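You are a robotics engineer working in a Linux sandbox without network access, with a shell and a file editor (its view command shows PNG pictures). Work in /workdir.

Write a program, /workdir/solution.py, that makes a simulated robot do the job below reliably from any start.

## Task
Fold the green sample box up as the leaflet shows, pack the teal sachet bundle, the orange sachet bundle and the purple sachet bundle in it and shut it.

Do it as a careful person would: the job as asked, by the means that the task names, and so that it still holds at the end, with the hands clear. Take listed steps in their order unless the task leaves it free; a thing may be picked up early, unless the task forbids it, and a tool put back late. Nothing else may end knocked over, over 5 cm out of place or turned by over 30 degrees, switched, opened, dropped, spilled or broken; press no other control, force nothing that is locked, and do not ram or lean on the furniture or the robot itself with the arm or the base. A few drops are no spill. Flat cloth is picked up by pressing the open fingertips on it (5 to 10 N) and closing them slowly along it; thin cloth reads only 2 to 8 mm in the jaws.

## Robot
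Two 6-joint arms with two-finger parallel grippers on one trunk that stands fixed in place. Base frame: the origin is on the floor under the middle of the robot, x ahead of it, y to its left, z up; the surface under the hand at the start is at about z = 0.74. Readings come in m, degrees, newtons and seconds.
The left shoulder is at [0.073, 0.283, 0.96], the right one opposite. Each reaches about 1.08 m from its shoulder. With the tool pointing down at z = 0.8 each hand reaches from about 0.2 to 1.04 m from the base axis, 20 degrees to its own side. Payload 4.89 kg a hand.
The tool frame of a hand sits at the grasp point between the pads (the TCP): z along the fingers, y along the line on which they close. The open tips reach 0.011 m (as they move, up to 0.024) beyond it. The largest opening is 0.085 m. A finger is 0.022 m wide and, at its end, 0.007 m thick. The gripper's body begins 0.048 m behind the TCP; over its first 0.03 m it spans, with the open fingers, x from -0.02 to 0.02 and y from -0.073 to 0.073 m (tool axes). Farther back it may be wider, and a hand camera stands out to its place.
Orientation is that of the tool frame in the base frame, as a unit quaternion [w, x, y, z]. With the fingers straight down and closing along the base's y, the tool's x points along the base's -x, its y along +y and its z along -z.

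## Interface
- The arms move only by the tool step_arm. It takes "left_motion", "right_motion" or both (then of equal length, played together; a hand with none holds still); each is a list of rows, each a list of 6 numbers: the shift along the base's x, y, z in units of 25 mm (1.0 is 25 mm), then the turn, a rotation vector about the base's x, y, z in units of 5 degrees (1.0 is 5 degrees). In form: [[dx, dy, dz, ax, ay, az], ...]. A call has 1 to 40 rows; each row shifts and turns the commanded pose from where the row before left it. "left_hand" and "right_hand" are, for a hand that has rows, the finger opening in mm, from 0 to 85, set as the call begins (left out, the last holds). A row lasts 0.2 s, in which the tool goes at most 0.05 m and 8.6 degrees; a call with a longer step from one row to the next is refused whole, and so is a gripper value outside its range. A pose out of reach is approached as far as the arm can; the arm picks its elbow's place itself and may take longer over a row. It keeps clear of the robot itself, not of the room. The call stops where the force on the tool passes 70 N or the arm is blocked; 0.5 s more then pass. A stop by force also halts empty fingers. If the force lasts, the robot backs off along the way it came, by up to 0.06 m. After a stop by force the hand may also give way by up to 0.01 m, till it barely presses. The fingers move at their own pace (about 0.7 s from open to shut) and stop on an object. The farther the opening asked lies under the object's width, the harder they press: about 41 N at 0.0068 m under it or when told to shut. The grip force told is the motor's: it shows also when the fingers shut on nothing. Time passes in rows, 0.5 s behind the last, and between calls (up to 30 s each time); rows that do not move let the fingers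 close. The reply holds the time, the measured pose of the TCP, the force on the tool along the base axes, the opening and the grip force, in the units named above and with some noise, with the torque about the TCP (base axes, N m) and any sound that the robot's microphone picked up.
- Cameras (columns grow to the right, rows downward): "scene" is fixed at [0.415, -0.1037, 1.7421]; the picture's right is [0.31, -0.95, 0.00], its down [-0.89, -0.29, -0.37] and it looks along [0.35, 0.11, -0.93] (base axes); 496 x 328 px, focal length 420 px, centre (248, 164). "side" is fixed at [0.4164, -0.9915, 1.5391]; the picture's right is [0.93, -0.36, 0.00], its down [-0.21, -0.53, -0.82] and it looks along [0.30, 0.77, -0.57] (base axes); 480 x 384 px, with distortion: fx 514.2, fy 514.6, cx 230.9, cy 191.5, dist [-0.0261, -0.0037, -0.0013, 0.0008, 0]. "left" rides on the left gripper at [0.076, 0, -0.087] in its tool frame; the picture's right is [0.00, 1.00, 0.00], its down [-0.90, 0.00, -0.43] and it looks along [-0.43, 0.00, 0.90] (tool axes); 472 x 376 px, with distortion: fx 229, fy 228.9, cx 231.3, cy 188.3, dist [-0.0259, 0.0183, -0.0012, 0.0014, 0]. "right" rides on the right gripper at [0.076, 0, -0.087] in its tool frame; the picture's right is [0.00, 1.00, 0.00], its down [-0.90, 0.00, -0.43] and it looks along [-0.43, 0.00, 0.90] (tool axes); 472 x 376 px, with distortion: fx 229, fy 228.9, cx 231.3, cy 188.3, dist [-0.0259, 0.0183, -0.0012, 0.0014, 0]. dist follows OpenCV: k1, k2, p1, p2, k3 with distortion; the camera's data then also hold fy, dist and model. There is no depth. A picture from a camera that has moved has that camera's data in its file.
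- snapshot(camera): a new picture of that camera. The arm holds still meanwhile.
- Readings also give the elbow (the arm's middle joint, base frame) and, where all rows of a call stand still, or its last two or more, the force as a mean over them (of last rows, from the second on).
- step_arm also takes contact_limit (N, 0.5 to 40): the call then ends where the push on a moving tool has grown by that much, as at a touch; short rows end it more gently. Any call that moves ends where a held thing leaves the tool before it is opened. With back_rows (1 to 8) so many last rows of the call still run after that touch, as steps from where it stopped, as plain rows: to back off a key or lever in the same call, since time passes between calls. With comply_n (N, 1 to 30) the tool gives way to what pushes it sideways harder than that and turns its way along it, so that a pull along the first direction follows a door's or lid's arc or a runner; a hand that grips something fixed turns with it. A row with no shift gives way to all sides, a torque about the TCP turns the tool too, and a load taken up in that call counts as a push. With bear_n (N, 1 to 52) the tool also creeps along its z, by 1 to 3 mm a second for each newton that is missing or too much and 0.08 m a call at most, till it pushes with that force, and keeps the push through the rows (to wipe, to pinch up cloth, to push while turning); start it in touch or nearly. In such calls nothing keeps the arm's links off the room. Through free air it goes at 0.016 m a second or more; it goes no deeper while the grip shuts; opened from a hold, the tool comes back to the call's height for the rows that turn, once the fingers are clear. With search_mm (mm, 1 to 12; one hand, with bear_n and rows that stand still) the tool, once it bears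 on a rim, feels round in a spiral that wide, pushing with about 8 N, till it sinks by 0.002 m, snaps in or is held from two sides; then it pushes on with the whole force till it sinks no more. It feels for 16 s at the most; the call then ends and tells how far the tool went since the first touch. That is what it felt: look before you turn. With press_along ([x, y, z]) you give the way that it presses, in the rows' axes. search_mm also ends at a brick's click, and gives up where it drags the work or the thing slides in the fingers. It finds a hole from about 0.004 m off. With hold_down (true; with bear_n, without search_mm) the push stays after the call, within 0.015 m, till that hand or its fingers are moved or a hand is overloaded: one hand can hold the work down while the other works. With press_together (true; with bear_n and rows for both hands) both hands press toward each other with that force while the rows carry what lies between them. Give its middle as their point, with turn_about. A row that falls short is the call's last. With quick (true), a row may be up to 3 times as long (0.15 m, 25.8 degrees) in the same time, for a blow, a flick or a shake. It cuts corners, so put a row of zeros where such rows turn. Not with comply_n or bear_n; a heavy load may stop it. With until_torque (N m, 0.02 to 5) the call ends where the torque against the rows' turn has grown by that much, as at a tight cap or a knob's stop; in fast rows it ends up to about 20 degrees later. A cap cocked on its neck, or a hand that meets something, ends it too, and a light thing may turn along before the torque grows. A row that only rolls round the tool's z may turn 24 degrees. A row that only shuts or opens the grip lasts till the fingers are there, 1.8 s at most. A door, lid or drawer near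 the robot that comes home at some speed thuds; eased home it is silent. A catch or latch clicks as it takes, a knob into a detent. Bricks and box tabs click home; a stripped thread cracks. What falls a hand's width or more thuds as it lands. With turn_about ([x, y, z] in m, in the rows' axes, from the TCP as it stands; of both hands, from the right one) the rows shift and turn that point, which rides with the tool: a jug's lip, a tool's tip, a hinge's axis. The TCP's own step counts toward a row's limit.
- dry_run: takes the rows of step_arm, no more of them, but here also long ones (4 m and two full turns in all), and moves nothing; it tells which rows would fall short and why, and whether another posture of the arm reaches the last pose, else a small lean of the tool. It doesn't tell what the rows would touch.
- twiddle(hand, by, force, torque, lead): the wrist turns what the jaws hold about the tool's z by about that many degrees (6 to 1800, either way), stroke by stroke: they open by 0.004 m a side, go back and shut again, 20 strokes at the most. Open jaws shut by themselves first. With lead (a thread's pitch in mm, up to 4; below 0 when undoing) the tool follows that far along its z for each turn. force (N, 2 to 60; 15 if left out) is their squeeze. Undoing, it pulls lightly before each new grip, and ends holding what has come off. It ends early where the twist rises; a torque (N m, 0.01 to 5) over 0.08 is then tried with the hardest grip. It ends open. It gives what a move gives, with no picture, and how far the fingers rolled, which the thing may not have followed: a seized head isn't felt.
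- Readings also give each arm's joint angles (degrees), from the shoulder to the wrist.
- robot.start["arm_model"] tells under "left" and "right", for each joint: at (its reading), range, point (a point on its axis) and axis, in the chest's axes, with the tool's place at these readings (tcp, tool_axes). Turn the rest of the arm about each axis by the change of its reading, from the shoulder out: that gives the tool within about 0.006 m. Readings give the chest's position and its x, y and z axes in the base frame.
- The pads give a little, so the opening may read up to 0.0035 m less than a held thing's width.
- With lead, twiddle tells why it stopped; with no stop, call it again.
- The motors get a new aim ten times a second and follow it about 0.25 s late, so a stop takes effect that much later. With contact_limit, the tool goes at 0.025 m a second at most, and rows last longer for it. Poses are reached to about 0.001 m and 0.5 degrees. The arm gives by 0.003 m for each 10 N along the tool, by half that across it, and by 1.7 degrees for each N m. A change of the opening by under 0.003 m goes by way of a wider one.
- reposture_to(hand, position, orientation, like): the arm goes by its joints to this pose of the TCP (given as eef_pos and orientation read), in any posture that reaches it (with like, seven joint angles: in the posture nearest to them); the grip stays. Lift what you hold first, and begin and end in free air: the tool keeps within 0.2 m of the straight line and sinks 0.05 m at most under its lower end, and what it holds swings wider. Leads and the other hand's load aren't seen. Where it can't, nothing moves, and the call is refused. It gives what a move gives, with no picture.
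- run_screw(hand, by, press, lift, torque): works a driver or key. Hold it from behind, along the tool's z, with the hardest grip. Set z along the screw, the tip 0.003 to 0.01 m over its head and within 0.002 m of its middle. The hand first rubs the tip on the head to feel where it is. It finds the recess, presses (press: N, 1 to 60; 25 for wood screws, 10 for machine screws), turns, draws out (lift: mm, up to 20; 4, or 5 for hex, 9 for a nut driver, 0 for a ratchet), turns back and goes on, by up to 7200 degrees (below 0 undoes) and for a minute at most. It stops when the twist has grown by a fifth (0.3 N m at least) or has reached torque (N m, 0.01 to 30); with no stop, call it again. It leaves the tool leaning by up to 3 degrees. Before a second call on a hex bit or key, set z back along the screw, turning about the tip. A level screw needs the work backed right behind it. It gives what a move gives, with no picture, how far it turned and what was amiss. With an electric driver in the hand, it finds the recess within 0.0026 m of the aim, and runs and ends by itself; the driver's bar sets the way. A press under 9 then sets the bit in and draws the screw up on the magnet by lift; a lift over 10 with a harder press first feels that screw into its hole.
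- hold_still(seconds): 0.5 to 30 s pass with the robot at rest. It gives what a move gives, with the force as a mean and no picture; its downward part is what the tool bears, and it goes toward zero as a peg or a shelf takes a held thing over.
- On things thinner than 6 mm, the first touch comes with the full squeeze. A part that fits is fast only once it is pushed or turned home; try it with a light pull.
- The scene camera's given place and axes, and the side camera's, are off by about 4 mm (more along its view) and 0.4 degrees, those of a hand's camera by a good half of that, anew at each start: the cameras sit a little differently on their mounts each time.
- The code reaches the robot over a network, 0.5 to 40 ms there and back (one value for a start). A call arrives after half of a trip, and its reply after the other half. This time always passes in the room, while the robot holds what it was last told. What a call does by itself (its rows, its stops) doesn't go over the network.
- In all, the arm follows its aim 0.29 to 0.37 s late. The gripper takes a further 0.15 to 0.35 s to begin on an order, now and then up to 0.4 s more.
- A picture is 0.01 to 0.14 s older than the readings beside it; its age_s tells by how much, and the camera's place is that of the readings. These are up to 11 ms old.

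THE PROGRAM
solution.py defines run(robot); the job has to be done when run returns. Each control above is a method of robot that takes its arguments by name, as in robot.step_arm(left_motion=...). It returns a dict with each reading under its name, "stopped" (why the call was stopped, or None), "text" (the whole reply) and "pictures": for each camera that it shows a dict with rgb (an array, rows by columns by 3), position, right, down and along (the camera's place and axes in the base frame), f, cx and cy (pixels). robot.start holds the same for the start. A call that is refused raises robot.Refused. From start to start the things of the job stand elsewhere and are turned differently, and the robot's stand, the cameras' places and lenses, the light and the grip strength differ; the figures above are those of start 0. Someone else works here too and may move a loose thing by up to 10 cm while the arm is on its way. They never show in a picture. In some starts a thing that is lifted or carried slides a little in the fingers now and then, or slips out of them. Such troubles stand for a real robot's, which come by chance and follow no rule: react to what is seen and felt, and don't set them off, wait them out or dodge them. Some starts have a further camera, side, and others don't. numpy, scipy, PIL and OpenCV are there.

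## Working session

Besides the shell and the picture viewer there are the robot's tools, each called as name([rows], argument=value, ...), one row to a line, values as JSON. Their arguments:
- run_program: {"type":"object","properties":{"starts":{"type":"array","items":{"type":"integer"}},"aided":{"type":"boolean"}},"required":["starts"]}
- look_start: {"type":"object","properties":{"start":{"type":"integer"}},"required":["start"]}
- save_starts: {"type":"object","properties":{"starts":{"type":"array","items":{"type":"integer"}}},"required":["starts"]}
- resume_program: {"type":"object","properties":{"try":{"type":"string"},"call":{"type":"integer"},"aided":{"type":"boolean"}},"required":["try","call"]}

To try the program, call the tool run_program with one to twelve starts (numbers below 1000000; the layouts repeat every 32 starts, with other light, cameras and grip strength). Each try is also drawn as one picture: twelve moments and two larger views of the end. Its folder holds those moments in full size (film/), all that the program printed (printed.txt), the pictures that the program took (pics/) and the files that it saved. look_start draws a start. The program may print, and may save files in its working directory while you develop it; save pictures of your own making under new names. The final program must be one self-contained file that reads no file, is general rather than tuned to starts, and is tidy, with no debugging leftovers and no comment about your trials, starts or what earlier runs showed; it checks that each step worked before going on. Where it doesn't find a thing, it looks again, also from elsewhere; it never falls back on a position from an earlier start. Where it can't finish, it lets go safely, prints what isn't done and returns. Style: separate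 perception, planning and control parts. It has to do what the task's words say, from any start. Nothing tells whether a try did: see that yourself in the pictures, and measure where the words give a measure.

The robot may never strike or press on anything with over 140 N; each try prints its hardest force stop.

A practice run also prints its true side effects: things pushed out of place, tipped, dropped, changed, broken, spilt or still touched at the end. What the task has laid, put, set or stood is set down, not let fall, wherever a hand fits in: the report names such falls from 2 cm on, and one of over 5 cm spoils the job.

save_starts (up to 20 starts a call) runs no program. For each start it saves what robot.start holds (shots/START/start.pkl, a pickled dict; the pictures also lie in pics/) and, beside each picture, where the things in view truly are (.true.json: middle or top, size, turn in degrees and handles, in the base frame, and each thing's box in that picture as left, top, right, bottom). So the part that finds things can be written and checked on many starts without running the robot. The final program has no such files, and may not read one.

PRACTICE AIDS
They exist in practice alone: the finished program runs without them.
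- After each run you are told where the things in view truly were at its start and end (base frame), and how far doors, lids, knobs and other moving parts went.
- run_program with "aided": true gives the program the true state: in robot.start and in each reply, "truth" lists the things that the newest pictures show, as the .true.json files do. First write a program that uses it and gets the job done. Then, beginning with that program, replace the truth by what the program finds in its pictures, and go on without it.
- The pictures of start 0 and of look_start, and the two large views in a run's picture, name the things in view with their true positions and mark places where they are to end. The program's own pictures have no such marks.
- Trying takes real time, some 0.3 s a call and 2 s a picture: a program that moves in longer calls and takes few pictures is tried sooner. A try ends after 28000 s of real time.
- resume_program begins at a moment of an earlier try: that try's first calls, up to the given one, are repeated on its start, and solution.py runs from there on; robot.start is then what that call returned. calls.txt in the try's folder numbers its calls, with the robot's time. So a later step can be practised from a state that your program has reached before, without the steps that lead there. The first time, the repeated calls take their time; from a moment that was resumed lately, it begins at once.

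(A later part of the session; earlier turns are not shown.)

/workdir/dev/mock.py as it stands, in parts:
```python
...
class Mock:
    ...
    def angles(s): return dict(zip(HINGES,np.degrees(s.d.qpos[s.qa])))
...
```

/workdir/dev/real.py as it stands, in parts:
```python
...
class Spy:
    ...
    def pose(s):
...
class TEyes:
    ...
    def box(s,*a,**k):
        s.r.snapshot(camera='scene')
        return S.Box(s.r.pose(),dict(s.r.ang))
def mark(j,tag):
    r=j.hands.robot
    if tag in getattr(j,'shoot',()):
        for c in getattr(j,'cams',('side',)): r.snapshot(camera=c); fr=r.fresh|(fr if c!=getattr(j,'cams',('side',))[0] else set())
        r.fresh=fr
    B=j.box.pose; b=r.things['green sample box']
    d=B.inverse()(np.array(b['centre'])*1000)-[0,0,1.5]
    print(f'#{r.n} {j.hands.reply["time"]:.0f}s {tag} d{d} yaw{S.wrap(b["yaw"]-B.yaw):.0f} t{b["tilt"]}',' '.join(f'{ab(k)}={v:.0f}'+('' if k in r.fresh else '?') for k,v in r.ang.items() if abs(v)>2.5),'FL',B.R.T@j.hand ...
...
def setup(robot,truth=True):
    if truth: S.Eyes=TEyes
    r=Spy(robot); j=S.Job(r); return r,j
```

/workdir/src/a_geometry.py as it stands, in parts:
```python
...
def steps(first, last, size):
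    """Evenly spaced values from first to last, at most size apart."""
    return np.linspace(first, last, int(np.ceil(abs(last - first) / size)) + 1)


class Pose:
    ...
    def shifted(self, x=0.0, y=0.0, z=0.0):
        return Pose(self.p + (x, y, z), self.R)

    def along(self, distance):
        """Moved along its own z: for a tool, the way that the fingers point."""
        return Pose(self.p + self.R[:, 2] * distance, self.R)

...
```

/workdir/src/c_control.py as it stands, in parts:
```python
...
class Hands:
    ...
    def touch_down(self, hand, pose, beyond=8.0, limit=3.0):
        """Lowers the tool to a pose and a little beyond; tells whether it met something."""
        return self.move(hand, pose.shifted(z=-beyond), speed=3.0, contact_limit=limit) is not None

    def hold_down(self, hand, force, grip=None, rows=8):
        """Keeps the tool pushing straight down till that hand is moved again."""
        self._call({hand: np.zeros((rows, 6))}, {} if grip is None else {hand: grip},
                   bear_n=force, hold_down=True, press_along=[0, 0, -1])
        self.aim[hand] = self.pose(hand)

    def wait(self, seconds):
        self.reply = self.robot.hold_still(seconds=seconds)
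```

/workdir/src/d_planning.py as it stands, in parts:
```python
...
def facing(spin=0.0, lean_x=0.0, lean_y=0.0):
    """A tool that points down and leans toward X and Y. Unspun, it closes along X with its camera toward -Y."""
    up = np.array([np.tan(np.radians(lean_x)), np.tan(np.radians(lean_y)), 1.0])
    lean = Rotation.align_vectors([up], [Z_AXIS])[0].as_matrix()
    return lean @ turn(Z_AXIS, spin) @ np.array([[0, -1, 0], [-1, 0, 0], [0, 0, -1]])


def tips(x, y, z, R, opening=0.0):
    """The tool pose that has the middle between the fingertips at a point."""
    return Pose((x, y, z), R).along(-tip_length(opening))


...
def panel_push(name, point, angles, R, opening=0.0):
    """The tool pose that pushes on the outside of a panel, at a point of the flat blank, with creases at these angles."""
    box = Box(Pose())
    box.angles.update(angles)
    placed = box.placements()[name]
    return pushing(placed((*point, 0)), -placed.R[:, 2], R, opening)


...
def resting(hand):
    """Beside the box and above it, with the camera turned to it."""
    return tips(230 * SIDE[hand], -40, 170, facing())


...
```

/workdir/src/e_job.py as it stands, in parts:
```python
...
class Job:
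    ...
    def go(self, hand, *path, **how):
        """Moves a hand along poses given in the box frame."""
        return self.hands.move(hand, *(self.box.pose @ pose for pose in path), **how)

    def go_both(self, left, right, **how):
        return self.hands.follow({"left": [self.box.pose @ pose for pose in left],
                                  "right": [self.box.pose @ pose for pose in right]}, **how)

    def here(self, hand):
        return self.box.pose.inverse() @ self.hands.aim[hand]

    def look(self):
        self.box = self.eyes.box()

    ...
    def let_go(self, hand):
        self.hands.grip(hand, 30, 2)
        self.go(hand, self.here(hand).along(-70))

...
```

```bash
cd /workdir; cat src/a_geometry.py src/c_control.py
```

```text
"""Fold the green sample box, pack the three sachet bundles in it and shut it.

Lengths are in millimetres and angles in degrees; only Hands and Picture see the robot's own units.
The box frame has its origin on the table under the middle of the box's floor, X along the long
side, Y toward the lid and Z up.
"""
import re
from dataclasses import dataclass, field

import cv2
import numpy as np
from scipy.spatial.transform import Rotation

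# ======================================================================================
# Geometry
# ======================================================================================

X_AXIS, Y_AXIS, Z_AXIS = np.eye(3)
SIDE = {"left": -1, "right": 1}          # sign of X on that side of the box
OTHER = {"left": "right", "right": "left"}


def turn(axis, degrees):
    return Rotation.from_rotvec(np.asarray(axis, float) * np.radians(degrees)).as_matrix()


def sin(degrees):
    return np.sin(np.radians(degrees))


def cos(degrees):
    return np.cos(np.radians(degrees))


def wrap(degrees, period=360.0):
    return (degrees + period / 2) % period - period / 2


def steps(first, last, size):
    """Evenly spaced values from first to last, at most size apart."""
    return np.linspace(first, last, int(np.ceil(abs(last - first) / size)) + 1)


class Pose:
    """A rigid placement: position p and rotation matrix R."""

    def __init__(self, p=(0, 0, 0), R=np.eye(3)):
        self.p, self.R = np.array(p, float), np.array(R, float)

    def __matmul__(self, other):
        return Pose(self.p + self.R @ other.p, self.R @ other.R)

    def __call__(self, points):
        return np.asarray(points, float) @ self.R.T + self.p

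    def inverse(self):
        return Pose(-self.R.T @ self.p, self.R.T)

    def shifted(self, x=0.0, y=0.0, z=0.0):
        return Pose(self.p + (x, y, z), self.R)

    def along(self, distance):
        """Moved along its own z: for a tool, the way that the fingers point."""
        return Pose(self.p + self.R[:, 2] * distance, self.R)

    @property
    def yaw(self):
        return np.degrees(np.arctan2(self.R[1, 0], self.R[0, 0]))


def lying(x, y, z, yaw):
    return Pose((x, y, z), turn(Z_AXIS, yaw))


def about(point, axis, degrees):
    """The motion that turns things about a line."""
    R = turn(axis, degrees)
    return Pose(np.asarray(point, float) - R @ point, R)


# ======================================================================================
# The things of the job
# ======================================================================================

CARD = 3.0                                # thickness; the creases lie at half of it
HALF_WIDTH, HALF_DEPTH, WALL = 108.3, 51.5, 55.0
EAR_X, WING_X, LID_LENGTH = 105.0, 97.0, 99.6
BUNDLE = np.array([69.0, 52.0, 22.0])


@dataclass
class Panel:
    parent: str
    pivot: tuple                          # a point of its crease on the flat blank
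    axis: tuple                           # folding up is positive about it
    outline: list


def rectangle(x0, x1, y0, y1):
    return [(x0, y0), (x1, y0), (x1, y1), (x0, y1)]


def blank_panels():
    """The panels of the blank, each after its parent."""
    top = HALF_DEPTH + WALL
    panels = {
        "floor": Panel("", (0, 0), (1, 0), rectangle(-HALF_WIDTH, HALF_WIDTH, -HALF_DEPTH, HALF_DEPTH)),
        "front": Panel("floor", (0, -HALF_DEPTH), (-1, 0), rectangle(-EAR_X, EAR_X, -top, -HALF_DEPTH)),
        "back": Panel("floor", (0, HALF_DEPTH), (1, 0), rectangle(-EAR_X, EAR_X, HALF_DEPTH, top)),
        "lid": Panel("back", (0, top), (1, 0), rectangle(-WING_X, WING_X, top, top + LID_LENGTH)),
        "flap": Panel("lid", (0, top + LID_LENGTH), (1, 0),
                      [(-93, 206.1), (93, 206.1), (93, 236), (87, 250), (73, 256), (-73, 256), (-87, 250), (-93, 236)]),
    }
    for side, s in SIDE.items():
        def add(name, parent, x, outline):
            panels[f"{side} {name}"] = Panel(parent, (s * x, 0), (0, -s), [(s * u, v) for u, v in outline])

        for wall, t in (("front", -1), ("back", 1)):
            add(f"{wall} ear", wall, EAR_X, [(105, t * 55), (153, t * 55), (153, t * 90), (128, t * 104), (105, t * 104)])
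        add("outer", "floor", HALF_WIDTH, rectangle(HALF_WIDTH, 163.4, -52.5, 52.5))
        add("top", f"{side} outer", 163.4, rectangle(163.4, 170, -48.5, 48.5))
        add("inner", f"{side} top", 170, [(170, -48.5), (224, -46), (224, 46), (170, 48.5)])
        add("wing", "lid", WING_X, [(97, 109), (112, 114), (125, 126), (135, 139), (144, 152), (144, 185), (97, 200)])
    return panels


PANELS = blank_panels()
CREASES = [name for name in PANELS if name != "floor"]


@dataclass
class Box:
    """Where the box is and how far each crease is folded."""
    pose: Pose
    angles: dict = field(default_factory=lambda: dict.fromkeys(CREASES, 0.0))

    def placements(self):
        """For each panel, the motion from its place on the flat blank to where it is now."""
        placed = {"floor": self.pose}
        for name in CREASES:
            panel = PANELS[name]
            placed[name] = placed[panel.parent] @ about((*panel.pivot, CARD / 2), (*panel.axis, 0), self.angles[name])
        return placed


class Unfinished(Exception):
    """The job cannot be carried on; the text tells why."""


class Mishap(Exception):
    """A step went otherwise than planned and has to be looked at."""
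# ======================================================================================
# Control
# ======================================================================================

ROW_UNITS = np.array([25, 25, 25, 5, 5, 5])


def leg(first, last):
    """The shift and the rotation vector that lead from one pose to another."""
    return np.r_[last.p - first.p, Rotation.from_matrix(last.R @ first.R.T).as_rotvec(degrees=True)]


def pairwise(items):
    return zip(items, items[1:])


class Hands:
    """Leads the two tools along paths, which are lists of poses of the TCP in the base frame."""

    def __init__(self, robot):
        self.robot = robot
        self.reply = robot.start
        self.aim = {hand: self.pose(hand) for hand in SIDE}

    def pose(self, hand):
        w, x, y, z = self.reply[f"{hand}_orientation"]
        return Pose(np.array(self.reply[f"{hand}_eef_pos"]) * 1000, Rotation.from_quat([x, y, z, w]).as_matrix())

    def opening(self, hand):
        return self.reply[f"{hand}_opening"] * 1000

    def force(self, hand):
        return np.array(self.reply.get(f"{hand}_mean force", self.reply[f"{hand}_force"]))

    def _call(self, rows, grips, **options):
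        arguments = {f"{hand}_motion": np.asarray(motion, float).tolist() for hand, motion in rows.items()}
        arguments.update({f"{hand}_hand": float(width) for hand, width in grips.items()})
        self.reply = self.robot.step_arm(**arguments, **options)
        for hand in rows:
            if self.reply["stopped"] or np.linalg.norm(self.force(hand)) < 2.5:
                self.aim[hand] = self.pose(hand)
        stopped = self.reply["stopped"]
        if "out of reach" in self.reply["text"] or stopped and not re.search("as much as was asked|left the tool", stopped):
            self.aim.update({hand: self.pose(hand) for hand in rows})
            raise Mishap(stopped or "an arm fell short of its pose")
        return stopped

    def follow(self, paths, speed=40.0, swing=8.0, grips=None, carrying=False, **options):
        """Runs paths of equal length together, by at most speed mm and swing degrees a row.

        Returns why the robot stopped on the way, or None. The robot also stops when something
        leaves the fingers, which matters only while a hand is carrying.
        """
        marks = self._spread({hand: self.aim[hand] for hand in paths}, paths, speed, swing)
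        self.spare = min(getattr(self, "spare", 999), *(spare_reach(hand, mark[hand]) for mark in marks for hand in paths))
        if any(spare_reach(hand, mark[hand]) < 0 for mark in marks for hand in paths):
            raise Mishap("a pose is out of reach")
        while marks:
            batch, marks = marks[:40], marks[40:]
            rows = {hand: [leg(a, b) / ROW_UNITS for a, b in pairwise([self.aim[hand]] + [mark[hand] for mark in batch])]
                    for hand in paths}
            self.aim.update(batch[-1])
            stopped = self._call(rows, grips or {}, **options)
            if stopped and (carrying or "left the tool" not in stopped):
                return stopped
            if stopped:
                marks = batch[int(re.search(r"row (\d+)", stopped)[1]) - 1:] + marks
            if marks:
                marks = self._spread({hand: self.aim[hand] for hand in paths},
                                     {hand: [mark[hand] for mark in marks] for hand in paths}, speed, swing)
        return None

    @staticmethod
    def _spread(last, paths, speed, swing):
        """The poses of the hands at the end of each row."""
        marks = []
        for poses in zip(*paths.values()):
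            legs = {hand: leg(last[hand], pose) for hand, pose in zip(paths, poses)}
            longest = max(max(np.linalg.norm(way[:3]) / speed, np.linalg.norm(way[3:]) / swing) for way in legs.values())
            for part in np.linspace(0, 1, max(1, int(np.ceil(longest - 0.02))) + 1)[1:]:
                marks.append({hand: Pose(last[hand].p + part * way[:3], turn(way[3:], part) @ last[hand].R)
                              for hand, way in legs.items()})
            last = marks[-1]
        return marks

    def move(self, hand, *path, grip=None, **how):
        return self.follow({hand: list(path)}, grips=None if grip is None else {hand: grip}, **how)

    def grip(self, hand, width, rows=4):
        self._call({hand: np.zeros((rows, 6))}, {hand: width})

    def touch_down(self, hand, pose, beyond=8.0, limit=3.0):
        """Lowers the tool to a pose and a little beyond; tells whether it met something."""
        return self.move(hand, pose.shifted(z=-beyond), speed=3.0, contact_limit=limit) is not None

    def hold_down(self, hand, force, grip=None, rows=8):
        """Keeps the tool pushing straight down till that hand is moved again."""
        self._call({hand: np.zeros((rows, 6))}, {} if grip is None else {hand: grip},
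                   bear_n=force, hold_down=True, press_along=[0, 0, -1])
        self.aim[hand] = self.pose(hand)

    def wait(self, seconds):
        self.reply = self.robot.hold_still(seconds=seconds)
```

```bash
cd /workdir; cat src/d_planning.py src/e_job.py
```

```text
# ======================================================================================
# Planning: tool poses in the box frame
# ======================================================================================

def spare_reach(hand, pose):
    """How much further the arm could stretch when its tool has this pose in the base frame."""
    s = SIDE[hand]
    wrist = pose.p - 242 * pose.R[:, 2] - (60, -420 * s, 960)
    heading = np.degrees(np.arctan2(wrist[1], wrist[0]) - s * np.arcsin(134 / np.hypot(*wrist[:2])))
    across = np.array([-sin(heading), cos(heading), 0])
    offset = np.cross(pose.R[:, 2], across)
    return 815 - np.linalg.norm(wrist - 134 * s * across - 100 * offset / np.linalg.norm(offset))


def tip_length(opening):
    """How far the fingertips reach beyond the TCP."""
    return np.interp(opening, [0, 20, 40, 60, 85], [24, 24, 22.4, 19, 10.9])


def facing(spin=0.0, lean_x=0.0, lean_y=0.0):
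    """A tool that points down and leans toward X and Y. Unspun, it closes along X with its camera toward -Y."""
    up = np.array([np.tan(np.radians(lean_x)), np.tan(np.radians(lean_y)), 1.0])
    lean = Rotation.align_vectors([up], [Z_AXIS])[0].as_matrix()
    return lean @ turn(Z_AXIS, spin) @ np.array([[0, -1, 0], [-1, 0, 0], [0, 0, -1]])


def tips(x, y, z, R, opening=0.0):
    """The tool pose that has the middle between the fingertips at a point."""
    return Pose((x, y, z), R).along(-tip_length(opening))


def pushing(point, normal, R, opening=0.0):
    """The tool pose at which a fingertip touches a surface at a point; normal looks at the finger."""
    toward = -R.T @ normal
    corner = np.array([11 * np.tanh(4 * toward[0]), (opening / 2 + 5) * np.tanh(8 * toward[1]), tip_length(opening) - 4])
    return Pose(np.asarray(point) - R @ corner + 4 * np.linalg.norm(toward[1:]) * np.asarray(normal), R)


def panel_push(name, point, angles, R, opening=0.0):
    """The tool pose that pushes on the outside of a panel, at a point of the flat blank, with creases at these angles."""
    box = Box(Pose())
    box.angles.update(angles)
    placed = box.placements()[name]
    return pushing(placed((*point, 0)), -placed.R[:, 2], R, opening)


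def flap_pinch(hand, back, lid, flap):
    """The tool pose that has the tuck flap between its pads, coming from beyond its corner."""
    s = SIDE[hand]
    box = Box(Pose())
    box.angles.update(back=back, lid=lid, flap=flap)
    ahead, across = np.array([-s * sin(30), -cos(30), 0]), np.array([s * cos(30), -sin(30), 0])
    return box.placements()["flap"] @ tips(48 * s, 226, CARD / 2, np.c_[across, np.cross(ahead, across), ahead])


def ridge_straddle(hand, x, lid, flap, depth, opening, back=85.0):
    """The open tool astride the flap's crease: one fingertip lies on the flap, at a depth, and one on the lid."""
    box = Box(Pose())
    box.angles.update(back=back, lid=lid, flap=flap)
    placed, crease = box.placements(), PANELS["flap"].pivot[1]
    behind = np.sqrt(opening ** 2 - (depth * sin(flap)) ** 2) - depth * cos(flap) - CARD * sin(flap) ** 2
    on_flap, on_lid = placed["flap"]((x, crease + depth, 0)), placed["lid"]((x, crease - behind, 0))
    _, across, up = on_lid - on_flap
    return tips(*(on_flap + on_lid) / 2, turn(X_AXIS, np.degrees(np.arctan2(up, across))) @ facing(90 * SIDE[hand]), opening)


def front_pinch(hand, angle, x, height=24.0, lean=0.0):
    """The tool pose that has the front wall between its pads."""
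    upright = tips(x, -HALF_DEPTH, height, facing(90 * SIDE[hand], lean * SIDE[hand]))
    return about((0, -HALF_DEPTH, CARD / 2), X_AXIS, 90 - angle) @ upright


def resting(hand):
    """Beside the box and above it, with the camera turned to it."""
    return tips(230 * SIDE[hand], -40, 170, facing())


def straddle(s, x, z, lean, opening):
    """The open tool over a side wall, with the inner edge of its outer fingertip at (x, z)."""
    return tips(s * (x - opening / 2 * cos(lean)), 0, z + opening / 2 * sin(lean), facing(0, s * lean), opening)


def in_pocket(pocket, gap, z):
    x, y, out_x, out_y = pocket
    return tips(x + gap * out_x, y + gap * out_y, z, facing())
# ======================================================================================
# The job
# ======================================================================================

CREASING = 4.0                            # seconds for which a crease is kept bent, so that it takes a set


class Job:
    def __init__(self, robot):
        self.hands = Hands(robot)
        self.eyes = Eyes(robot)
        self.box = None

    def go(self, hand, *path, **how):
        """Moves a hand along poses given in the box frame."""
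        return self.hands.move(hand, *(self.box.pose @ pose for pose in path), **how)

    def go_both(self, left, right, **how):
        return self.hands.follow({"left": [self.box.pose @ pose for pose in left],
                                  "right": [self.box.pose @ pose for pose in right]}, **how)

    def here(self, hand):
        return self.box.pose.inverse() @ self.hands.aim[hand]

    def look(self):
        self.box = self.eyes.box()

    def hold(self, hand, x, y, R, opening=85, force=35, over=80):
        """Pins the card to the table with two fingertips."""
        pose = tips(x, y, CARD, R, opening)
        self.go(hand, pose.shifted(z=over), grip=opening)
        self.go(hand, pose.shifted(z=10), speed=20)
        self.hands.touch_down(hand, self.box.pose @ pose)
        self.hands.hold_down(hand, force)

    def slide(self, pockets, path):
        start = self.box.pose
        def caged(pose, gap, z):
            return {hand: [place @ in_pocket(pocket, gap, z) for place in pose] for hand, pocket in pockets.items()}
        self.hands.follow(caged([start], 8, 60), grips={"left": 0, "right": 0})
        self.hands.follow(caged([start], 8, 7), speed=20)
        for hand in SIDE:
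            self.hands.touch_down(hand, caged([start], 8, 0)[hand][0], limit=2)
            print(hand, self.hands.pose(hand).p, self.hands.force(hand))
        self.hands.follow(caged([start], 1, -0.5), speed=4)
        self.mark("caged")
        self.hands.follow(caged(path, 1, -0.5), speed=12, swing=4)
        self.mark("slid")
        self.hands.follow(caged(path[-1:], 8, 1), speed=8)
        self.hands.follow(caged(path[-1:], 8, 100))

    def fold_front(self):
        arc = [panel_push("front", (50, -97), {"front": angle}, facing(0, 8, np.interp(angle, [20, 100], [-48, -28])))
               for angle in steps(-15, 142, 5)]
        self.go("right", arc[0].shifted(y=-35, z=80), grip=0)
        self.hold("left", -35, 8, facing())
        self.go("right", arc[0].shifted(y=-35), arc[0], speed=15)
        self.go("right", *arc)
        self.hands.wait(CREASING)
        self.mark("front bent")
        self.go("right", *arc[:15:-1])
        self.go("right", arc[16].shifted(y=-25, z=70), resting("right"))
        self.go("left", self.here("left").shifted(z=90))

    def pinch_front(self, hand, x, **how):
        angle = self.box.angles["front"]
        pose = front_pinch(hand, angle, x, **how)
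        self.go(hand, pose.along(-65), grip=35)
        self.go(hand, pose, speed=20)
        self.hands.grip(hand, 0)

    def fold_back(self):
        R = facing(0, 52)
        def behind(angle):
            return about((0, HALF_DEPTH, CARD / 2), X_AXIS, angle)((70, 224, -27))
        def sweep(first, last):
            return [tips(*behind(angle), R) for angle in steps(first, last, 5)]
        self.go("right", tips(150, 224, 120, R), grip=0)
        self.pinch_front("left", -20)
        self.go("left", front_pinch("left", 70, -20).shifted(z=25), front_pinch("left", 50, -20).shifted(z=80), speed=10, swing=4)
        self.mark("lifted")
        self.go("right", tips(150, 224, 18, R), tips(70, 224, 18, R), speed=20)
        self.go("left", front_pinch("left", 62, -20).shifted(z=1), speed=10, swing=4)
        self.mark("set down")
        self.hands.grip("left", 35, 2)
        self.go("left", self.here("left").along(-60))
        self.hold("left", -20, -5, facing(), over=100)
        self.mark("held")
        self.go("right", *sweep(13, 88), *sweep(88, 40))
        self.go("left", self.here("left").shifted(z=90))
        self.mark("first sweep")
        self.look()
        self.hold("left", -185, 0, facing(-90, -20), opening=60, over=95)
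        self.go("right", *sweep(40, 146))
        self.hands.wait(CREASING)
        self.mark("back bent")
        self.go("right", *sweep(146, 70))
        self.go("right", self.here("right").shifted(x=130), resting("right"))

    def fold_ears(self, hand):
        s = SIDE[hand]
        for wall, t in (("front", -1), ("back", 1)):
            R = facing(90 * s, 35 * s, -12)
            name = f"{hand} {wall} ear"
            arc = [panel_push(name, (141 * s, 76 * t), {wall: np.interp(angle, [0, 60, 135], [self.box.angles[wall], 88, 74]), name: angle}, R)
                   for angle in steps(-15, 140, 8)]
            self.go(hand, arc[0].shifted(x=55 * s, z=60), arc[0].shifted(x=40 * s), arc[0], grip=0, speed=25)
            self.go(hand, *arc)
            self.hands.wait(CREASING)
            self.mark(name)
            self.go(hand, *arc[:9:-1], arc[9].shifted(x=45 * s, z=50))

    def let_go(self, hand):
        self.hands.grip(hand, 30, 2)
        self.go(hand, self.here(hand).along(-70))

    def raise_side(self, hand):
        s, holder = SIDE[hand], OTHER[hand]
        outer, top, inner = (f"{hand} {part}" for part in ("outer", "top", "inner"))
        R = facing(-90 * s, 50 * s)
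        self.go(hand, tips(262 * s, -10, 60, R), tips(262 * s, -10, 12, R), grip=0)
        x = -35 * s
        self.pinch_front(holder, x)
        self.go(holder, front_pinch(holder, min(self.box.angles["front"], 86) - 10, x).shifted(z=64), speed=10, swing=4)
        self.go(hand, tips(205 * s, -10, 12, R), speed=20)
        self.mark("under")
        self.go(holder, front_pinch(holder, 88, x).shifted(z=-2), speed=10, swing=4)
        rise = [panel_push(inner, (202 * s, -10), {outer: angle}, R) for angle in steps(14, 80, 6)]
        over = [panel_push(inner, (178 * s, -5), {outer: 91, top: angle, inner: angle / 5},
                           facing(-90 * s, s * np.interp(angle, [30, 90], [50, 35]), -8)) for angle in steps(0, 96, 8)]
        self.go(hand, *rise)
        self.go(hand, *over, speed=6)
        self.hands.wait(CREASING - 1)
        self.mark("top bent")
        self.go(hand, *over[::-2], tips(155 * s, -10, 55, R), tips(205 * s, -10, 70, R), speed=15)

    def press_ears(self, hand):
        R = facing(90 * SIDE[hand], 0, -10)
        x = 110 * SIDE[hand]
        self.go(hand, tips(x, 0, 110, R, 48), tips(x, 2, 66, R, 48), grip=48)
        self.hands.touch_down(hand, self.box.pose @ tips(x, 2, 52, R, 48))
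        for opening in (48, 30, 12):
            self.hands.hold_down(hand, 12, opening, 5)

    def ease(self, hand, lift):
        seated = self.hands.pose(hand).p[2]
        for _ in range(10):
            self.go(hand, self.here(hand).shifted(z=1.5))
            if self.hands.pose(hand).p[2] > seated + lift:
                return

    def fold_side(self, hand, first):
        s, holder = SIDE[hand], OTHER[hand]
        self.raise_side(hand)
        if first:
            self.let_go(holder)
            self.look()
            self.press_ears(holder)
        self.mark("held")
        self.go(hand, straddle(s, 190, 45, 48, 46), grip=46)
        self.go(hand, straddle(s, 147, 54, 48, 46), straddle(s, 128, 53, 48, 46), straddle(s, 110, 45, 48, 46), speed=7)
        if first:
            self.ease(holder, 2.5)
        self.mark("over")
        self.go(hand, *[straddle(s, 110, np.interp(lean, [14, 48], [36, 45]), lean, 46) for lean in steps(48, 14, 4)])
        self.mark("straddle")
        self.go(hand, straddle(s, 110, 30, 7, 35), grip=35)
        for _ in range(3):
            self.go(hand, straddle(s, 110.5, 25, 0, 26), straddle(s, 110.5, 16, 0, 26), grip=26, speed=6)
            self.mark("down")
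            self.go(hand, straddle(s, 110, 16, 0, 9.6), grip=0, speed=2.5)
            self.mark("squeezed")
            if self.hands.opening(hand) < 11.5:
                break
        self.hands.grip(hand, 26, 2)
        self.go(hand, tips(105 * s, 0, 75, facing(), 26))
        self.go(hand, tips(104 * s, 0, 68, facing()), grip=0)
        self.hands.touch_down(hand, self.box.pose @ tips(104 * s, 0, 60, facing()))
        self.hands.hold_down(hand, 20)
        self.mark("seated")
        self.go(hand, tips(104 * s, 0, 110, facing()), resting(hand))
        if not first:
            self.hands.grip(holder, 30, 2)
        self.go(holder, self.here(holder).along(-90), resting(holder))
        self.mark("side done")

    def fold_wing(self, hand):
        s, name = SIDE[hand], f"{hand} wing"
        R = facing(90 * s, 35 * s, -8)
        arc = [panel_push(name, (136 * s, 164), {"back": np.interp(angle, [0, 60, 135], [88, 88, 83]),
                                                 "lid": np.interp(angle, [0, 30, 90, 135], [0, 7, 0, -6]), name: angle}, R)
               for angle in steps(-25, 141, 8)]
        self.go(hand, arc[0].shifted(x=70 * s, y=-30, z=40), arc[0].shifted(x=50 * s), arc[0], grip=0, speed=25)
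        self.go(hand, *arc)
        self.hands.wait(CREASING)
        self.mark(name)
        self.go(hand, *arc[:10:-1], arc[10].shifted(x=45 * s, z=30))

    def fold_flap(self, hand):
        start = flap_pinch(hand, self.box.angles["back"], self.box.angles["lid"], self.box.angles["flap"])
        self.go(hand, start.along(-60).shifted(z=30), start.along(-60), grip=45)
        self.go(hand, start, speed=15)
        self.hands.grip(hand, 0)
        self.mark("flap pinched")
        arc = [flap_pinch(hand, 84, np.interp(angle, [0, 60], [0, -8]), angle) for angle in steps(0, 108, 6)]
        self.go(hand, *arc)
        self.hands.wait(CREASING - 1)
        self.mark("flap bent")
        self.go(hand, *arc[:9:-1])
        self.hands.grip(hand, 20, 2)
        self.go(hand, self.here(hand).along(-70))

    def pin_side(self, hand):
        s = SIDE[hand]
        pose = tips(107 * s, 0, WALL + 5, facing(0, 28 * s))
        self.go(hand, pose.shifted(x=45 * s, z=50), pose.shifted(x=4 * s, z=10), grip=0, speed=25)
        self.hands.touch_down(hand, self.box.pose @ pose)
        self.hands.hold_down(hand, 33)

    def lower_lid(self, hand):
        s = SIDE[hand]
        arc = [panel_push("lid", (-10 * s, 190), {"back": 88, "lid": angle}, facing(0, 30 * s))
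               for angle in steps(-20, 66, 5)]
        self.go(hand, arc[0].shifted(x=130 * s, z=40), arc[0].shifted(x=30 * s, z=25), arc[0], grip=0, speed=30)
        self.go(hand, *arc)
        self.hands.wait(CREASING - 1)
        self.mark("lid bent")
        self.go(hand, *arc[:7:-1], arc[7].shifted(z=70))

    def tuck_flap(self, hand):
        s = SIDE[hand]
        lid, flap = self.box.angles["lid"] + self.box.angles["back"] - 85, self.box.angles["flap"]
        path = [ridge_straddle(hand, 0, np.interp(t, [0, 0.3, 1], [lid, max(lid, 45), 60]), np.interp(t, [0, 1], [flap, 112]), 34, 42)
                for t in np.linspace(0, 1, 14)]
        self.go(hand, path[0].along(-40), grip=42)
        self.go(hand, *path, speed=10)
        self.mark("flap aimed")
        self.go(hand, *[ridge_straddle(hand, 0, angle, np.interp(angle, [60, 68, 78], [112, 110, 102]),
                                       np.interp(angle, [64, 78], [34, 18]), 42) for angle in steps(60, 78, 2)])
        self.mark("flap in")
```

```bash
cd /workdir; cat dev/real.py; cat solution.py; cat dev/build.py; cat dev/vis.py; nproc; free -g
```

```text
"""harness: job on the real simulator with true state"""
import sys,pickle,time; sys.path.insert(0,'/workdir/dev')
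import numpy as np, build
np.set_printoptions(precision=1,suppress=True,linewidth=200)
S=build.module()
def ab(n): return ''.join(w[0] for w in n.split()) if ' ' in n else n
def key(n):
    n=n[17:].replace('lid wing','wing').replace('wall top','top').replace(' wall','').replace('tuck flap','flap')
    return n
class Spy:
    def __init__(s,robot):
        s._r=robot; s.start=robot.start; s.Refused=robot.Refused; s.ang=dict.fromkeys(S.CREASES,0.); s.fresh=set(); s.things={}; s.n=0; s.note(robot.start)
    def note(s,r):
        s.last=r
        if 'truth' in r:
            s.fresh=set()
            for t in r['truth']:
                s.things[t['name']]=t
                if 'now' in t: s.ang[key(t['name'])]=t['now']; s.fresh.add(key(t['name']))
        tx=r.get('text','')
        for l in tx.split('\n'):
            if any(w in l.lower() for w in('click','thud','sound','short','heard')): print('   TEXT',l[:200])
        if r.get('stopped') and "as much as was asked" not in r["stopped"]: print('   STOP',r['stopped'][:160])
        return r
    def __getattr__(s,k):
        f=getattr(s._r,k)
        def g(*a,**kw): s.n+=1; return s.note(f(*a,**kw))
        return g
    def pose(s):
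        b=s.things['green sample box']; A=[(0,0)]; B=[b['centre'][:2]]
        for t in s.last['truth']:
            if 'now' in t:
                k=key(t['name'])
                if k in('front','back','left outer','right outer'): A.append(S.PANELS[k].pivot); B.append(t['pivot'][:2])
        A=np.array(A,float); B=np.array(B)*1000; yaw=b['yaw']
        if len(A)>2:
            a=A-A.mean(0); c=B-B.mean(0); y=np.degrees(np.arctan2((a[:,0]*c[:,1]-a[:,1]*c[:,0]).sum(),(a*c).sum())); yaw+=np.clip(S.wrap(y-yaw),-.5,.5)
        p=(B-A@S.turn(S.Z_AXIS,yaw)[:2,:2].T).mean(0)
        return S.lying(*p,740,yaw)
class TEyes:
    def __init__(s,robot): s.r=robot
    def box(s,*a,**k):
        s.r.snapshot(camera='scene')
        return S.Box(s.r.pose(),dict(s.r.ang))
def mark(j,tag):
    r=j.hands.robot
    if tag in getattr(j,'shoot',()):
        for c in getattr(j,'cams',('side',)): r.snapshot(camera=c); fr=r.fresh|(fr if c!=getattr(j,'cams',('side',))[0] else set())
        r.fresh=fr
    B=j.box.pose; b=r.things['green sample box']
    d=B.inverse()(np.array(b['centre'])*1000)-[0,0,1.5]
    print(f'#{r.n} {j.hands.reply["time"]:.0f}s {tag} d{d} yaw{S.wrap(b["yaw"]-B.yaw):.0f} t{b["tilt"]}',' '.join(f'{ab(k)}={v:.0f}'+('' if k in r.fresh else '?') for k,v in r.ang.items() if abs(v)>2.5),'FL',B.R.T@j.hands.force('left'),'FR',B.R.T@j.hands.force('right'),f"sp{getattr(j.hands,'spare',999):.0f}"); j.hands.spare=999
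def walls(j):
    r=j.hands.robot; B=r.pose(); out=[]
    for n,t in r.things.items():
        if 'ear' in n and key(n) in r.fresh:
            y=abs(B.inverse()(np.array(t['centre'])*1000)[1]); u=22*S.sin(t['now']); th=np.arange(50,120,.1)
            out.append(f"{ab(key(n))}:{th[np.argmin(abs(51.5-u*S.sin(th)+25.8*S.cos(th)-y))]:.0f}")
    return ' '.join(out)
S.Job.mark=mark
def setup(robot,truth=True):
    if truth: S.Eyes=TEyes
    r=Spy(robot); j=S.Job(r); return r,j
import sys; sys.path.insert(0,"/workdir/dev")
from real import *
globals().update({k:v for k,v in vars(S).items() if not k.startswith('__')})
def run(robot):
    r,j=setup(robot); r.snapshot(camera='side'); j.look(); r.ang.update(front=88,back=84,flap=55); j.box.angles.update(front=88,back=84,flap=55)
    j.shoot=('lid bent','lid rest','flap aimed','flap in','both','pressed','end'); j.cams=('side','right')
    j.let_go('left'); j.go('left',resting('left')); j.pin_side('left')
    j.lower_lid('right'); j.mark('lid rest'); j.look()
    j.box.angles['flap']=55; j.tuck_flap('right')
    R=facing(0,-20)
    j.go('left',j.here('left').shifted(x=-10,z=70)); 
    p=panel_push('lid',(-55,195),{'back':85,'lid':78},R)
    j.go('left',p.shifted(z=30),p,speed=15); j.mark('both')
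    j.go('right',j.here('right').along(-60),resting('right'))
    j.hands.touch_down('left',j.box.pose@tips(-50,-38,60,R),limit=12); j.mark('touch'); print(j.here('left').along(24).p)
    j.hands.hold_down('left',15); j.hands.wait(4); j.mark('pressed');  print(j.here('left').along(24).p)
    j.go('left',j.here('left').shifted(z=60),speed=8); j.go('left',resting('left')); j.hands.wait(5); j.look(); j.mark('end')
import glob,sys
def source(extra=''):
    return '\n\n'.join(open(f).read() for f in sorted(glob.glob('/workdir/src/*.py')))+extra
def module():
    ns={'__name__':'sol'}; import types; m=types.ModuleType('sol'); sys.modules['sol']=m
    for f in sorted(glob.glob('/workdir/src/*.py')): exec(compile(open(f).read(),f,'exec'),m.__dict__)
    return m
if __name__=='__main__': open('/workdir/solution.py','w').write(source())
import numpy as np, json, cv2
from PIL import Image
def load(p):
    c=json.load(open(p.replace('.png','.json'))); c={k:(np.array(v) if isinstance(v,list) else v) for k,v in c.items()}
    c['rgb']=np.array(Image.open(p).convert('RGB')); return c
def project(c,P):
    d=np.asarray(P)-c['position']; z=d@c['along']; x=d@c['right']/z; y=d@c['down']/z
    if 'dist' in c:
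        k1,k2,p1,p2,k3=c['dist']; r2=x*x+y*y; g=1+k1*r2+k2*r2*r2+k3*r2**3
        x,y=x*g+2*p1*x*y+p2*(r2+2*x*x),y*g+p1*(r2+2*y*y)+2*p2*x*y
    return np.stack([c['cx']+c['f']*x,c['cy']+c.get('fy',c['f'])*y],-1)
def rect(c,o,ex,ey,xr,yr,res):
    xs=np.arange(xr[0],xr[1],res); ys=np.arange(yr[1],yr[0],-res)
    X,Y=np.meshgrid(xs,ys); P=np.array(o)+X[...,None]*np.array(ex)+Y[...,None]*np.array(ey)
    uv=project(c,P).astype(np.float32)
    return cv2.remap(c['rgb'],uv[...,0],uv[...,1],cv2.INTER_CUBIC)
2
               total        used        free      shared  buff/cache   available
Mem:               3           0           3           0           0           3
Swap:              0           0           0
```

View /workdir/runs/032_start22/film.png

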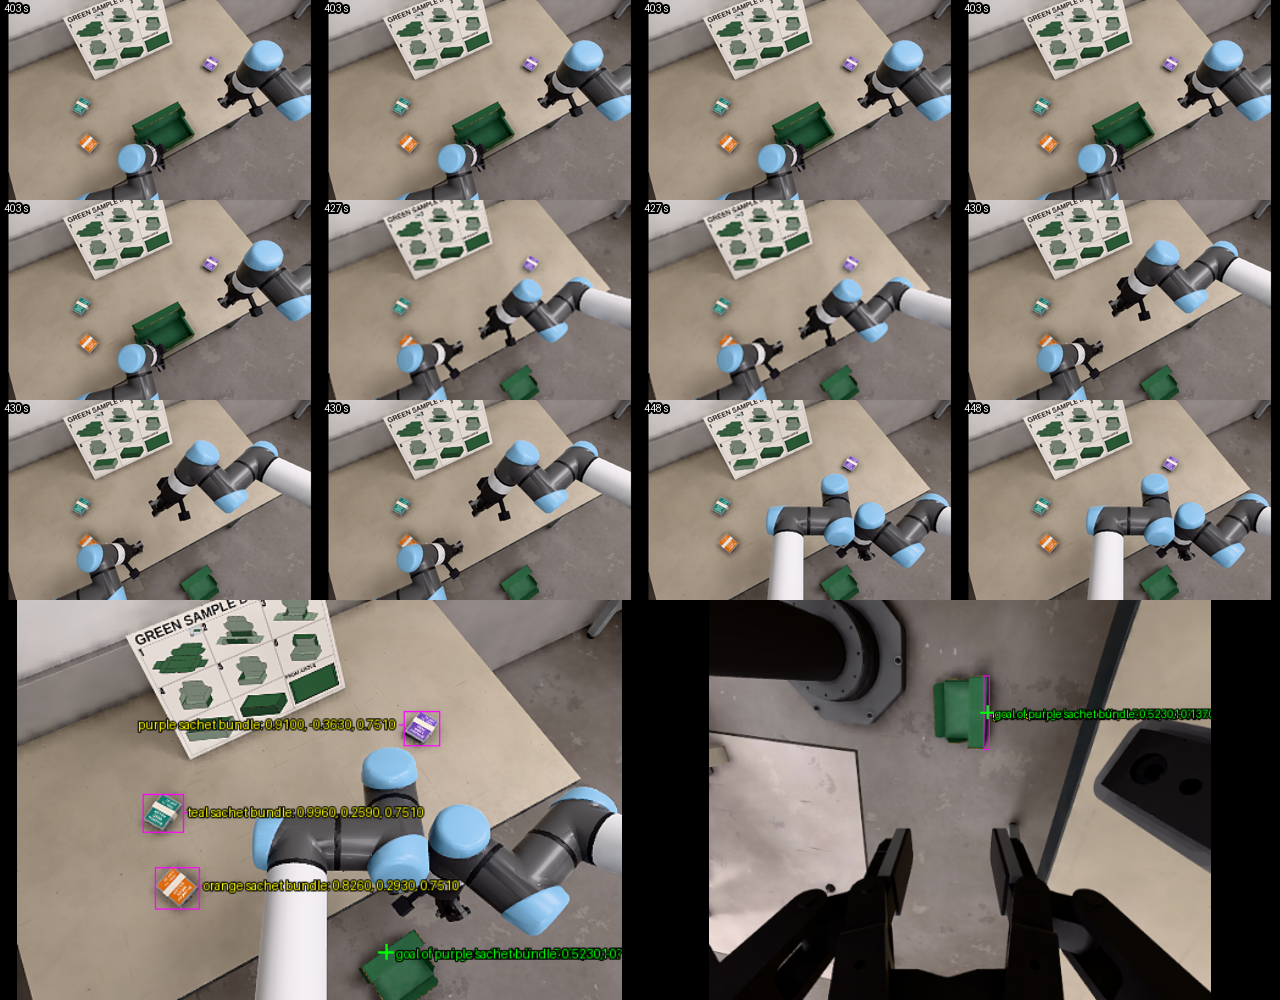

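```bash
cd /workdir; cat runs/032_start22/calls.txt | tail -30 | cut -c1-220; ls runs/032_start22/pics; ls runs/031_start22/pics; cat dev/crop.py dev/sheet.py
```

```text
192 399.1 s step_arm
193 402.7 s step_arm
194 402.7 s snapshot
195 402.7 s snapshot
196 402.8 s snapshot
197 402.8 s snapshot
198 404.1 s step_arm
199 405.1 s step_arm
200 408.1 s step_arm
201 410.1 s step_arm
202 412.0 s step_arm
203 414.2 s step_arm
204 418.0 s step_arm
205 423.3 s step_arm
206 426.8 s hold_still
207 426.8 s snapshot
208 426.8 s snapshot
209 430.0 s step_arm
210 430.0 s snapshot
211 430.0 s snapshot
212 430.0 s snapshot
213 433.9 s step_arm
214 440.3 s step_arm
215 440.3 s snapshot
216 440.3 s snapshot
217 442.9 s step_arm
218 442.9 s snapshot
219 443.0 s snapshot
220 444.0 s step_arm
221 447.6 s step_arm
239_side.json
239_side.png
240_side.json
240_side.png
241_scene.json
241_scene.png
252_side.json
252_side.png
253_right.json
253_right.png
255_side.json
255_side.png
256_right.json
256_right.png
257_scene.json
257_scene.png
260_side.json
260_side.png
261_right.json
261_right.png
263_side.json
263_side.png
264_right.json
264_right.png
239_side.json
239_side.png
240_side.json
240_side.png
241_scene.json
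241_scene.png
252_side.json
252_side.png
253_right.json
253_right.png
255_side.json
255_side.png
256_right.json
256_right.png
257_scene.json
257_scene.png
260_side.json
260_side.png
261_right.json
261_right.png
264_side.json
264_side.png
265_right.json
265_right.png
268_side.json
268_side.png
269_right.json
269_right.png
275_side.json
275_side.png
276_right.json
276_right.png
280_scene.json
280_scene.png
281_side.json
281_side.png
282_right.json
282_right.png
import sys,cv2,numpy as np
# crop.py out cols scale x0 y0 x1 y1 files
o,c,s=sys.argv[1],int(sys.argv[2]),float(sys.argv[3]); x0,y0,x1,y1=map(int,sys.argv[4:8]); I=[]
for f in sys.argv[8:]:
    i=cv2.resize(cv2.imread(f)[y0:y1,x0:x1],None,fx=s,fy=s,interpolation=cv2.INTER_CUBIC); cv2.putText(i,f.split('/')[-1],(2,12),0,.4,(0,255,255),1); I.append(i)
while len(I)%c: I.append(I[0]*0)
cv2.imwrite(o,np.vstack([np.hstack(I[k:k+c]) for k in range(0,len(I),c)]))
import sys
from PIL import Image, ImageDraw
def sheet(files,out,cols=4,scale=1.0,labels=None):
    ims=[Image.open(f).convert('RGB') for f in files]
    w=int(max(i.width for i in ims)*scale); h=int(max(i.height for i in ims)*scale)
    rows=(len(ims)+cols-1)//cols
    S=Image.new('RGB',(w*cols,h*rows))
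    for k,im in enumerate(ims):
        im=im.resize((int(im.width*scale),int(im.height*scale)),Image.LANCZOS)
        ImageDraw.Draw(im).text((3,3),labels[k] if labels else files[k][-28:],fill=(255,255,0))
        S.paste(im,((k%cols)*w,(k//cols)*h))
    S.save(out)
if __name__=='__main__':
    sheet(sys.argv[4:],sys.argv[1],int(sys.argv[2]),float(sys.argv[3]))
```

```bash
cd /workdir; python3 - <<'E'
s=open('src/e_job.py').read()
i=s.index('    def pin_side')
s=s[:i]+'''    def shut_lid(self):
        def on_flap(lid, flap):
            return panel_push("flap", (25, 231), {"back": 86, "lid": lid, "flap": flap}, facing(0, 33, np.interp(lid, [0, 50], [0, -12])))

        def on_lid(lid):
            return panel_push("lid", (-25, 150), {"back": 86, "lid": lid}, facing(0, -33))

        lid, flap = self.box.angles["lid"] + self.box.angles["back"] - 86, self.box.angles["flap"]
        start = on_flap(lid, flap)
        self.go_both([on_lid(34).shifted(x=-110, y=20, z=70)], [start.shifted(x=30, z=40)], grips={"left": 0, "right": 0})
        self.go("right", start.shifted(z=8), speed=20)
        self.go("right", *[on_flap(lid + (34 - lid) * t ** 2, flap + (95 - flap) * min(1, 2.5 * t)) for t in np.linspace(0, 1, 16)], speed=6)
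        self.mark("leaning")
        self.go("left", on_lid(34).shifted(x=-10, y=20, z=20), on_lid(34), speed=15)
        arc = steps(34, 58, 3)
        self.go_both([on_lid(a) for a in arc], [on_flap(a, np.interp(a, [34, 58], [95, 117])) for a in arc], speed=6)
        self.mark("flap aimed")
        arc = steps(58, 72, 2)
        self.go_both([on_lid(a) for a in arc], [on_flap(a, np.interp(a, [64, 72], [117, 110])) for a in arc], speed=6)
        self.mark("flap in")
        self.go("right", self.here("right").shifted(y=-14, z=4), self.here("right").shifted(x=20, y=-20, z=30), speed=8)
        self.mark("released")
        self.go("left", *[on_lid(a) for a in steps(72, 90, 2)], speed=3)
        self.mark("down")
'''
open('src/e_job.py','w').write(s)
E
cat > solution.py <<'E'
import sys; sys.path.insert(0,"/workdir/dev")
from real import *
globals().update({k:v for k,v in vars(S).items() if not k.startswith('__')})
def run(robot):
    r,j=setup(robot); r.snapshot(camera='side'); j.look(); r.ang.update(front=88,back=84,flap=55); j.box.angles.update(front=88,back=84,flap=55)
    j.shoot=('leaning','flap aimed','flap in','released','down','pressed','end'); j.cams=('side','right')
    j.go('left',j.here('left').shifted(y=60),speed=10)
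    j.let_go('left'); j.go('left',resting('left')); j.look(); j.box.angles.update(front=88,back=84,flap=55); j.mark('moved')
    j.shut_lid()
    R=facing(0,25)
    j.go('right',tips(20,-35,80,R),speed=15)
    j.hands.touch_down('right',j.box.pose@tips(20,-35,60,R),limit=10); j.mark('touch'); print(j.here('right').along(24).p)
    j.go('left',j.here('left').shifted(z=40),resting('left'))
    j.hands.hold_down('right',15); j.hands.wait(4); j.mark('pressed');  print(j.here('right').along(24).p)
    j.go('right',j.here('right').shifted(z=60),speed=8); j.go('right',resting('right')); j.hands.wait(5); j.look(); j.mark('end')
E
```

```text
(no output)
```

resume_program(try="029_start22", call=195, aided=true)

```text
start 22: the program ran to its end; ended at 455 s after 38 calls; force stops 0; side effects: none; picture: runs/033_start22/film.png
truly, at the start (base frame, m): green sample box middle [0.752, -0.021, 0.741], turned -67.0 degrees; teal sachet bundle middle [0.996, 0.259, 0.751], turned 124.0 degrees; green sample box inside top [0.756, -0.02, 0.743], turned -67.0 degrees; orange sachet bundle middle [0.826, 0.293, 0.751], turned -156.0 degrees; purple sachet bundle middle [0.91, -0.363, 0.751], turned 117.0 degrees; green sample box left inner wall middle [0.675, 0.16, 0.741], turned to 0.0 degrees (shut 90.0, open 0.0); green sample box left wall top middle [0.686, 0.132, 0.741], turned to 0.0 degrees (shut 90.0, open 0.0); green sample box left front ear middle [0.631, 0.065, 0.741], turned to -0.0 degrees (shut 90.0, open 0.0); green sample box left outer wall middle [0.698, 0.104, 0.741], turned to -0.0 degrees (shut 90.0, open 0.0); green sample box left back ear middle [0.773, 0.126, 0.741], turned to 0.0 degrees (shut 90.0, open 0.0); green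 sample box right front ear middle [0.731, -0.169, 0.741], turned to -0.0 degrees (shut 90.0, open 0.0); green sample box right inner wall middle [0.829, -0.202, 0.741], turned to 0.0 degrees (shut 90.0, open 0.0); green sample box right wall top middle [0.818, -0.175, 0.741], turned to 0.0 degrees (shut 90.0, open 0.0); green sample box right outer wall middle [0.805, -0.146, 0.741], turned to -0.0 degrees (shut 90.0, open 0.0); green sample box left lid wing middle [0.85, 0.148, 0.741], turned to 0.0 degrees (shut 90.0, open 0.0); green sample box front wall middle [0.679, -0.052, 0.741], turned to 0.0 degrees (shut 90.0, open 0.0)
truly, at the end (base frame, m): green sample box middle [0.771, 0.003, 0.741], turned -88.0 degrees; teal sachet bundle middle [0.996, 0.259, 0.751], turned 124.0 degrees; green sample box inside top [0.775, 0.003, 0.743], turned -88.0 degrees; orange sachet bundle middle [0.826, 0.293, 0.751], turned -156.0 degrees; purple sachet bundle middle [0.91, -0.363, 0.751], turned 117.0 degrees; green sample box right lid wing middle [0.772, -0.095, 0.809], turned to 87.8 degrees (shut 90.0, open 0.0); green sample box right wall top middle [0.775, -0.102, 0.796], turned to 92.0 degrees (shut 90.0, open 0.0); green sample box left lid wing middle [0.765, 0.1, 0.809], turned to 87.8 degrees (shut 90.0, open 0.0); green sample box left wall top middle [0.767, 0.108, 0.796], turned to 92.5 degrees (shut 90.0, open 0.0); green sample box right front ear middle [0.745, -0.103, 0.768], turned to 89.4 degrees (shut 90.0, open 0.0); green sample box right outer wall middle [0.775, -0.106, 0.769], turned to 89.5 degrees (shut 90.0, open 0.0); green sample box left front ear middle [0.737, 0.107, 0.768], turned to 89.4 degrees (shut 90.0, open 0.0); green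 sample box right inner wall middle [0.775, -0.099, 0.77], turned to 87.2 degrees (shut 90.0, open 0.0); green sample box left outer wall middle [0.767, 0.111, 0.769], turned to 89.5 degrees (shut 90.0, open 0.0); green sample box left inner wall middle [0.767, 0.104, 0.77], turned to 86.7 degrees (shut 90.0, open 0.0); green sample box tuck flap middle [0.716, 0.001, 0.848], turned to 46.9 degrees (shut 90.0, open 0.0)
truly, parts that move: green sample box left inner wall turns from 90 (shut) to 0 (open) degrees: 0 at the start, 0 to 86.7 on the way, 86.7 at the end; green sample box left wall top turns from 90 (shut) to 0 (open) degrees: 0 at the start, 0 to 92.9 on the way, 92.5 at the end; green sample box left front ear turns from 90 (shut) to 0 (open) degrees: -0 at the start, -0 to 89.4 on the way, 89.4 at the end; green sample box left outer wall turns from 90 (shut) to 0 (open) degrees: -0 at the start, -0 to 89.5 on the way, 89.5 at the end; green sample box left back ear turns from 90 (shut) to 0 (open) degrees: 0 at the start, 0 to 89.4 on the way, 89.4 at the end; green sample box right front ear turns from 90 (shut) to 0 (open) degrees: -0 at the start, -0 to 89.4 on the way, 89.4 at the end; green sample box right inner wall turns from 90 (shut) to 0 (open) degrees: 0 at the start, 0 to 87.2 on the way, 87.2 at the end; green sample box right wall top turns from 90 (shut) to 0 (open) degrees: 0 at the start, 0 to 92.4 on the way, 92 at the end
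#7 410s moved d[ 0.3 -0.  -0.5] yaw-0 t0 front=88? back=84? flap=55? lfe=89 lbe=89 lo=89 lt=93 li=86 lw=85 rfe=89 ro=89 rt=92 ri=87 rw=84 FL [0.8 0.3 0.3] FR [ 0.7 -0.   0.6] sp235
#12 420s leaning d[ 4.4  0.9 -0.5] yaw-0 t0 front=88 back=91 lid=40 flap=62 lfe=89? lbe=89? lo=89? lt=92 li=86? lw=87 rfe=89 ro=90 rt=92 ri=87 rw=87 FL [-0.6 -1.6 -0.6] FR [ 0.1 -0.5  5.1] sp96
#16 426s flap aimed d[ 8.7 21.8 -0.5] yaw-0 t0 front=88 back=91 lid=66 flap=62 lfe=89 lbe=89? lo=90 lt=92 li=87 lw=88 rfe=89? ro=90? rt=92 ri=87? rw=88 FL [-1.1  0.6 -0.3] FR [ 0.9 -0.8  1.9] sp121
#19 428s flap in d[ 7.8 23.9 -0.5] yaw1 t0 front=88 back=91 lid=74 flap=62 lfe=89 lbe=89? lo=90 lt=92 li=87 lw=88 rfe=89 ro=90? rt=92? ri=87? rw=88 FL [-0.2 -0.4 -0.5] FR [ 0.1 -0.6  0.9] sp154
#22 430s released d[ 7.8 23.9 -0.5] yaw1 t0 front=88 back=91 lid=71 flap=59 lfe=89 lbe=89? lo=90 lt=92 li=87 lw=88 rfe=89 ro=90? rt=92? ri=87? rw=88 FL [0.  0.3 2.9] FR [-0.7  0.1 -0.1] sp273
#25 433s down d[ 5.6 14.9 -0.5] yaw1 t0 front=88 back=91 lid=83 flap=56 lfe=89 lbe=89? lo=90 lt=92 li=87 lw=89 rfe=89 ro=90? rt=92 ri=87? rw=88? FL [-0.2  1.5  2.7] FR [0.5 0.4 0.6] sp161
#27 437s touch d[ 5.6 14.9 -0.5] yaw1 t0 front=88 back=91 lid=85 flap=40 lfe=89 lbe=89? lo=90 lt=92 li=87 lw=89 rfe=89? ro=90? rt=92 ri=87? rw=89 FL [-0.  -0.4  0.2] FR [ 0.6 -0.   2. ] sp193
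[ 19.1 -35.1  65.7]
#32 445s pressed d[ 5.6 14.9 -0.5] yaw1 t0 front=88 back=91 lid=86 flap=30 lfe=89? lbe=89? lo=90? lt=92 li=87? lw=89 rfe=89 ro=90 rt=92 ri=87 rw=89 FL [ 0.2 -0.  -0. ] FR [ 0.3 -3.  14.1] sp169
[ 19.4 -34.8  63.3]
#38 455s end d[ 0.   0.  -0.5] yaw-0 t0 front=88? back=91? lid=54? flap=47 lfe=89 lbe=89? lo=90 lt=92 li=87 lw=88 rfe=89 ro=90 rt=92 ri=87 rw=88 FL [-0.2 -0.1  0.1] FR [ 0.1  0.  -0.1] sp188
```

```bash
cd /workdir; ls runs/033_start22/pics/*.png | tr '\n' ' '; python3 dev/crop.py dev/a.png 3 2.2 170 130 370 300 $(ls runs/033_start22/pics/*_side.png | tail -7 | head -6)
```

```text
runs/033_start22/pics/239_side.png runs/033_start22/pics/240_side.png runs/033_start22/pics/241_scene.png runs/033_start22/pics/246_scene.png runs/033_start22/pics/250_side.png runs/033_start22/pics/251_right.png runs/033_start22/pics/254_side.png runs/033_start22/pics/255_right.png runs/033_start22/pics/257_side.png runs/033_start22/pics/258_right.png runs/033_start22/pics/260_side.png runs/033_start22/pics/261_right.png runs/033_start22/pics/264_side.png runs/033_start22/pics/265_right.png runs/033_start22/pics/271_side.png runs/033_start22/pics/272_right.png runs/033_start22/pics/276_scene.png runs/033_start22/pics/277_side.png runs/033_start22/pics/278_right.png 
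```

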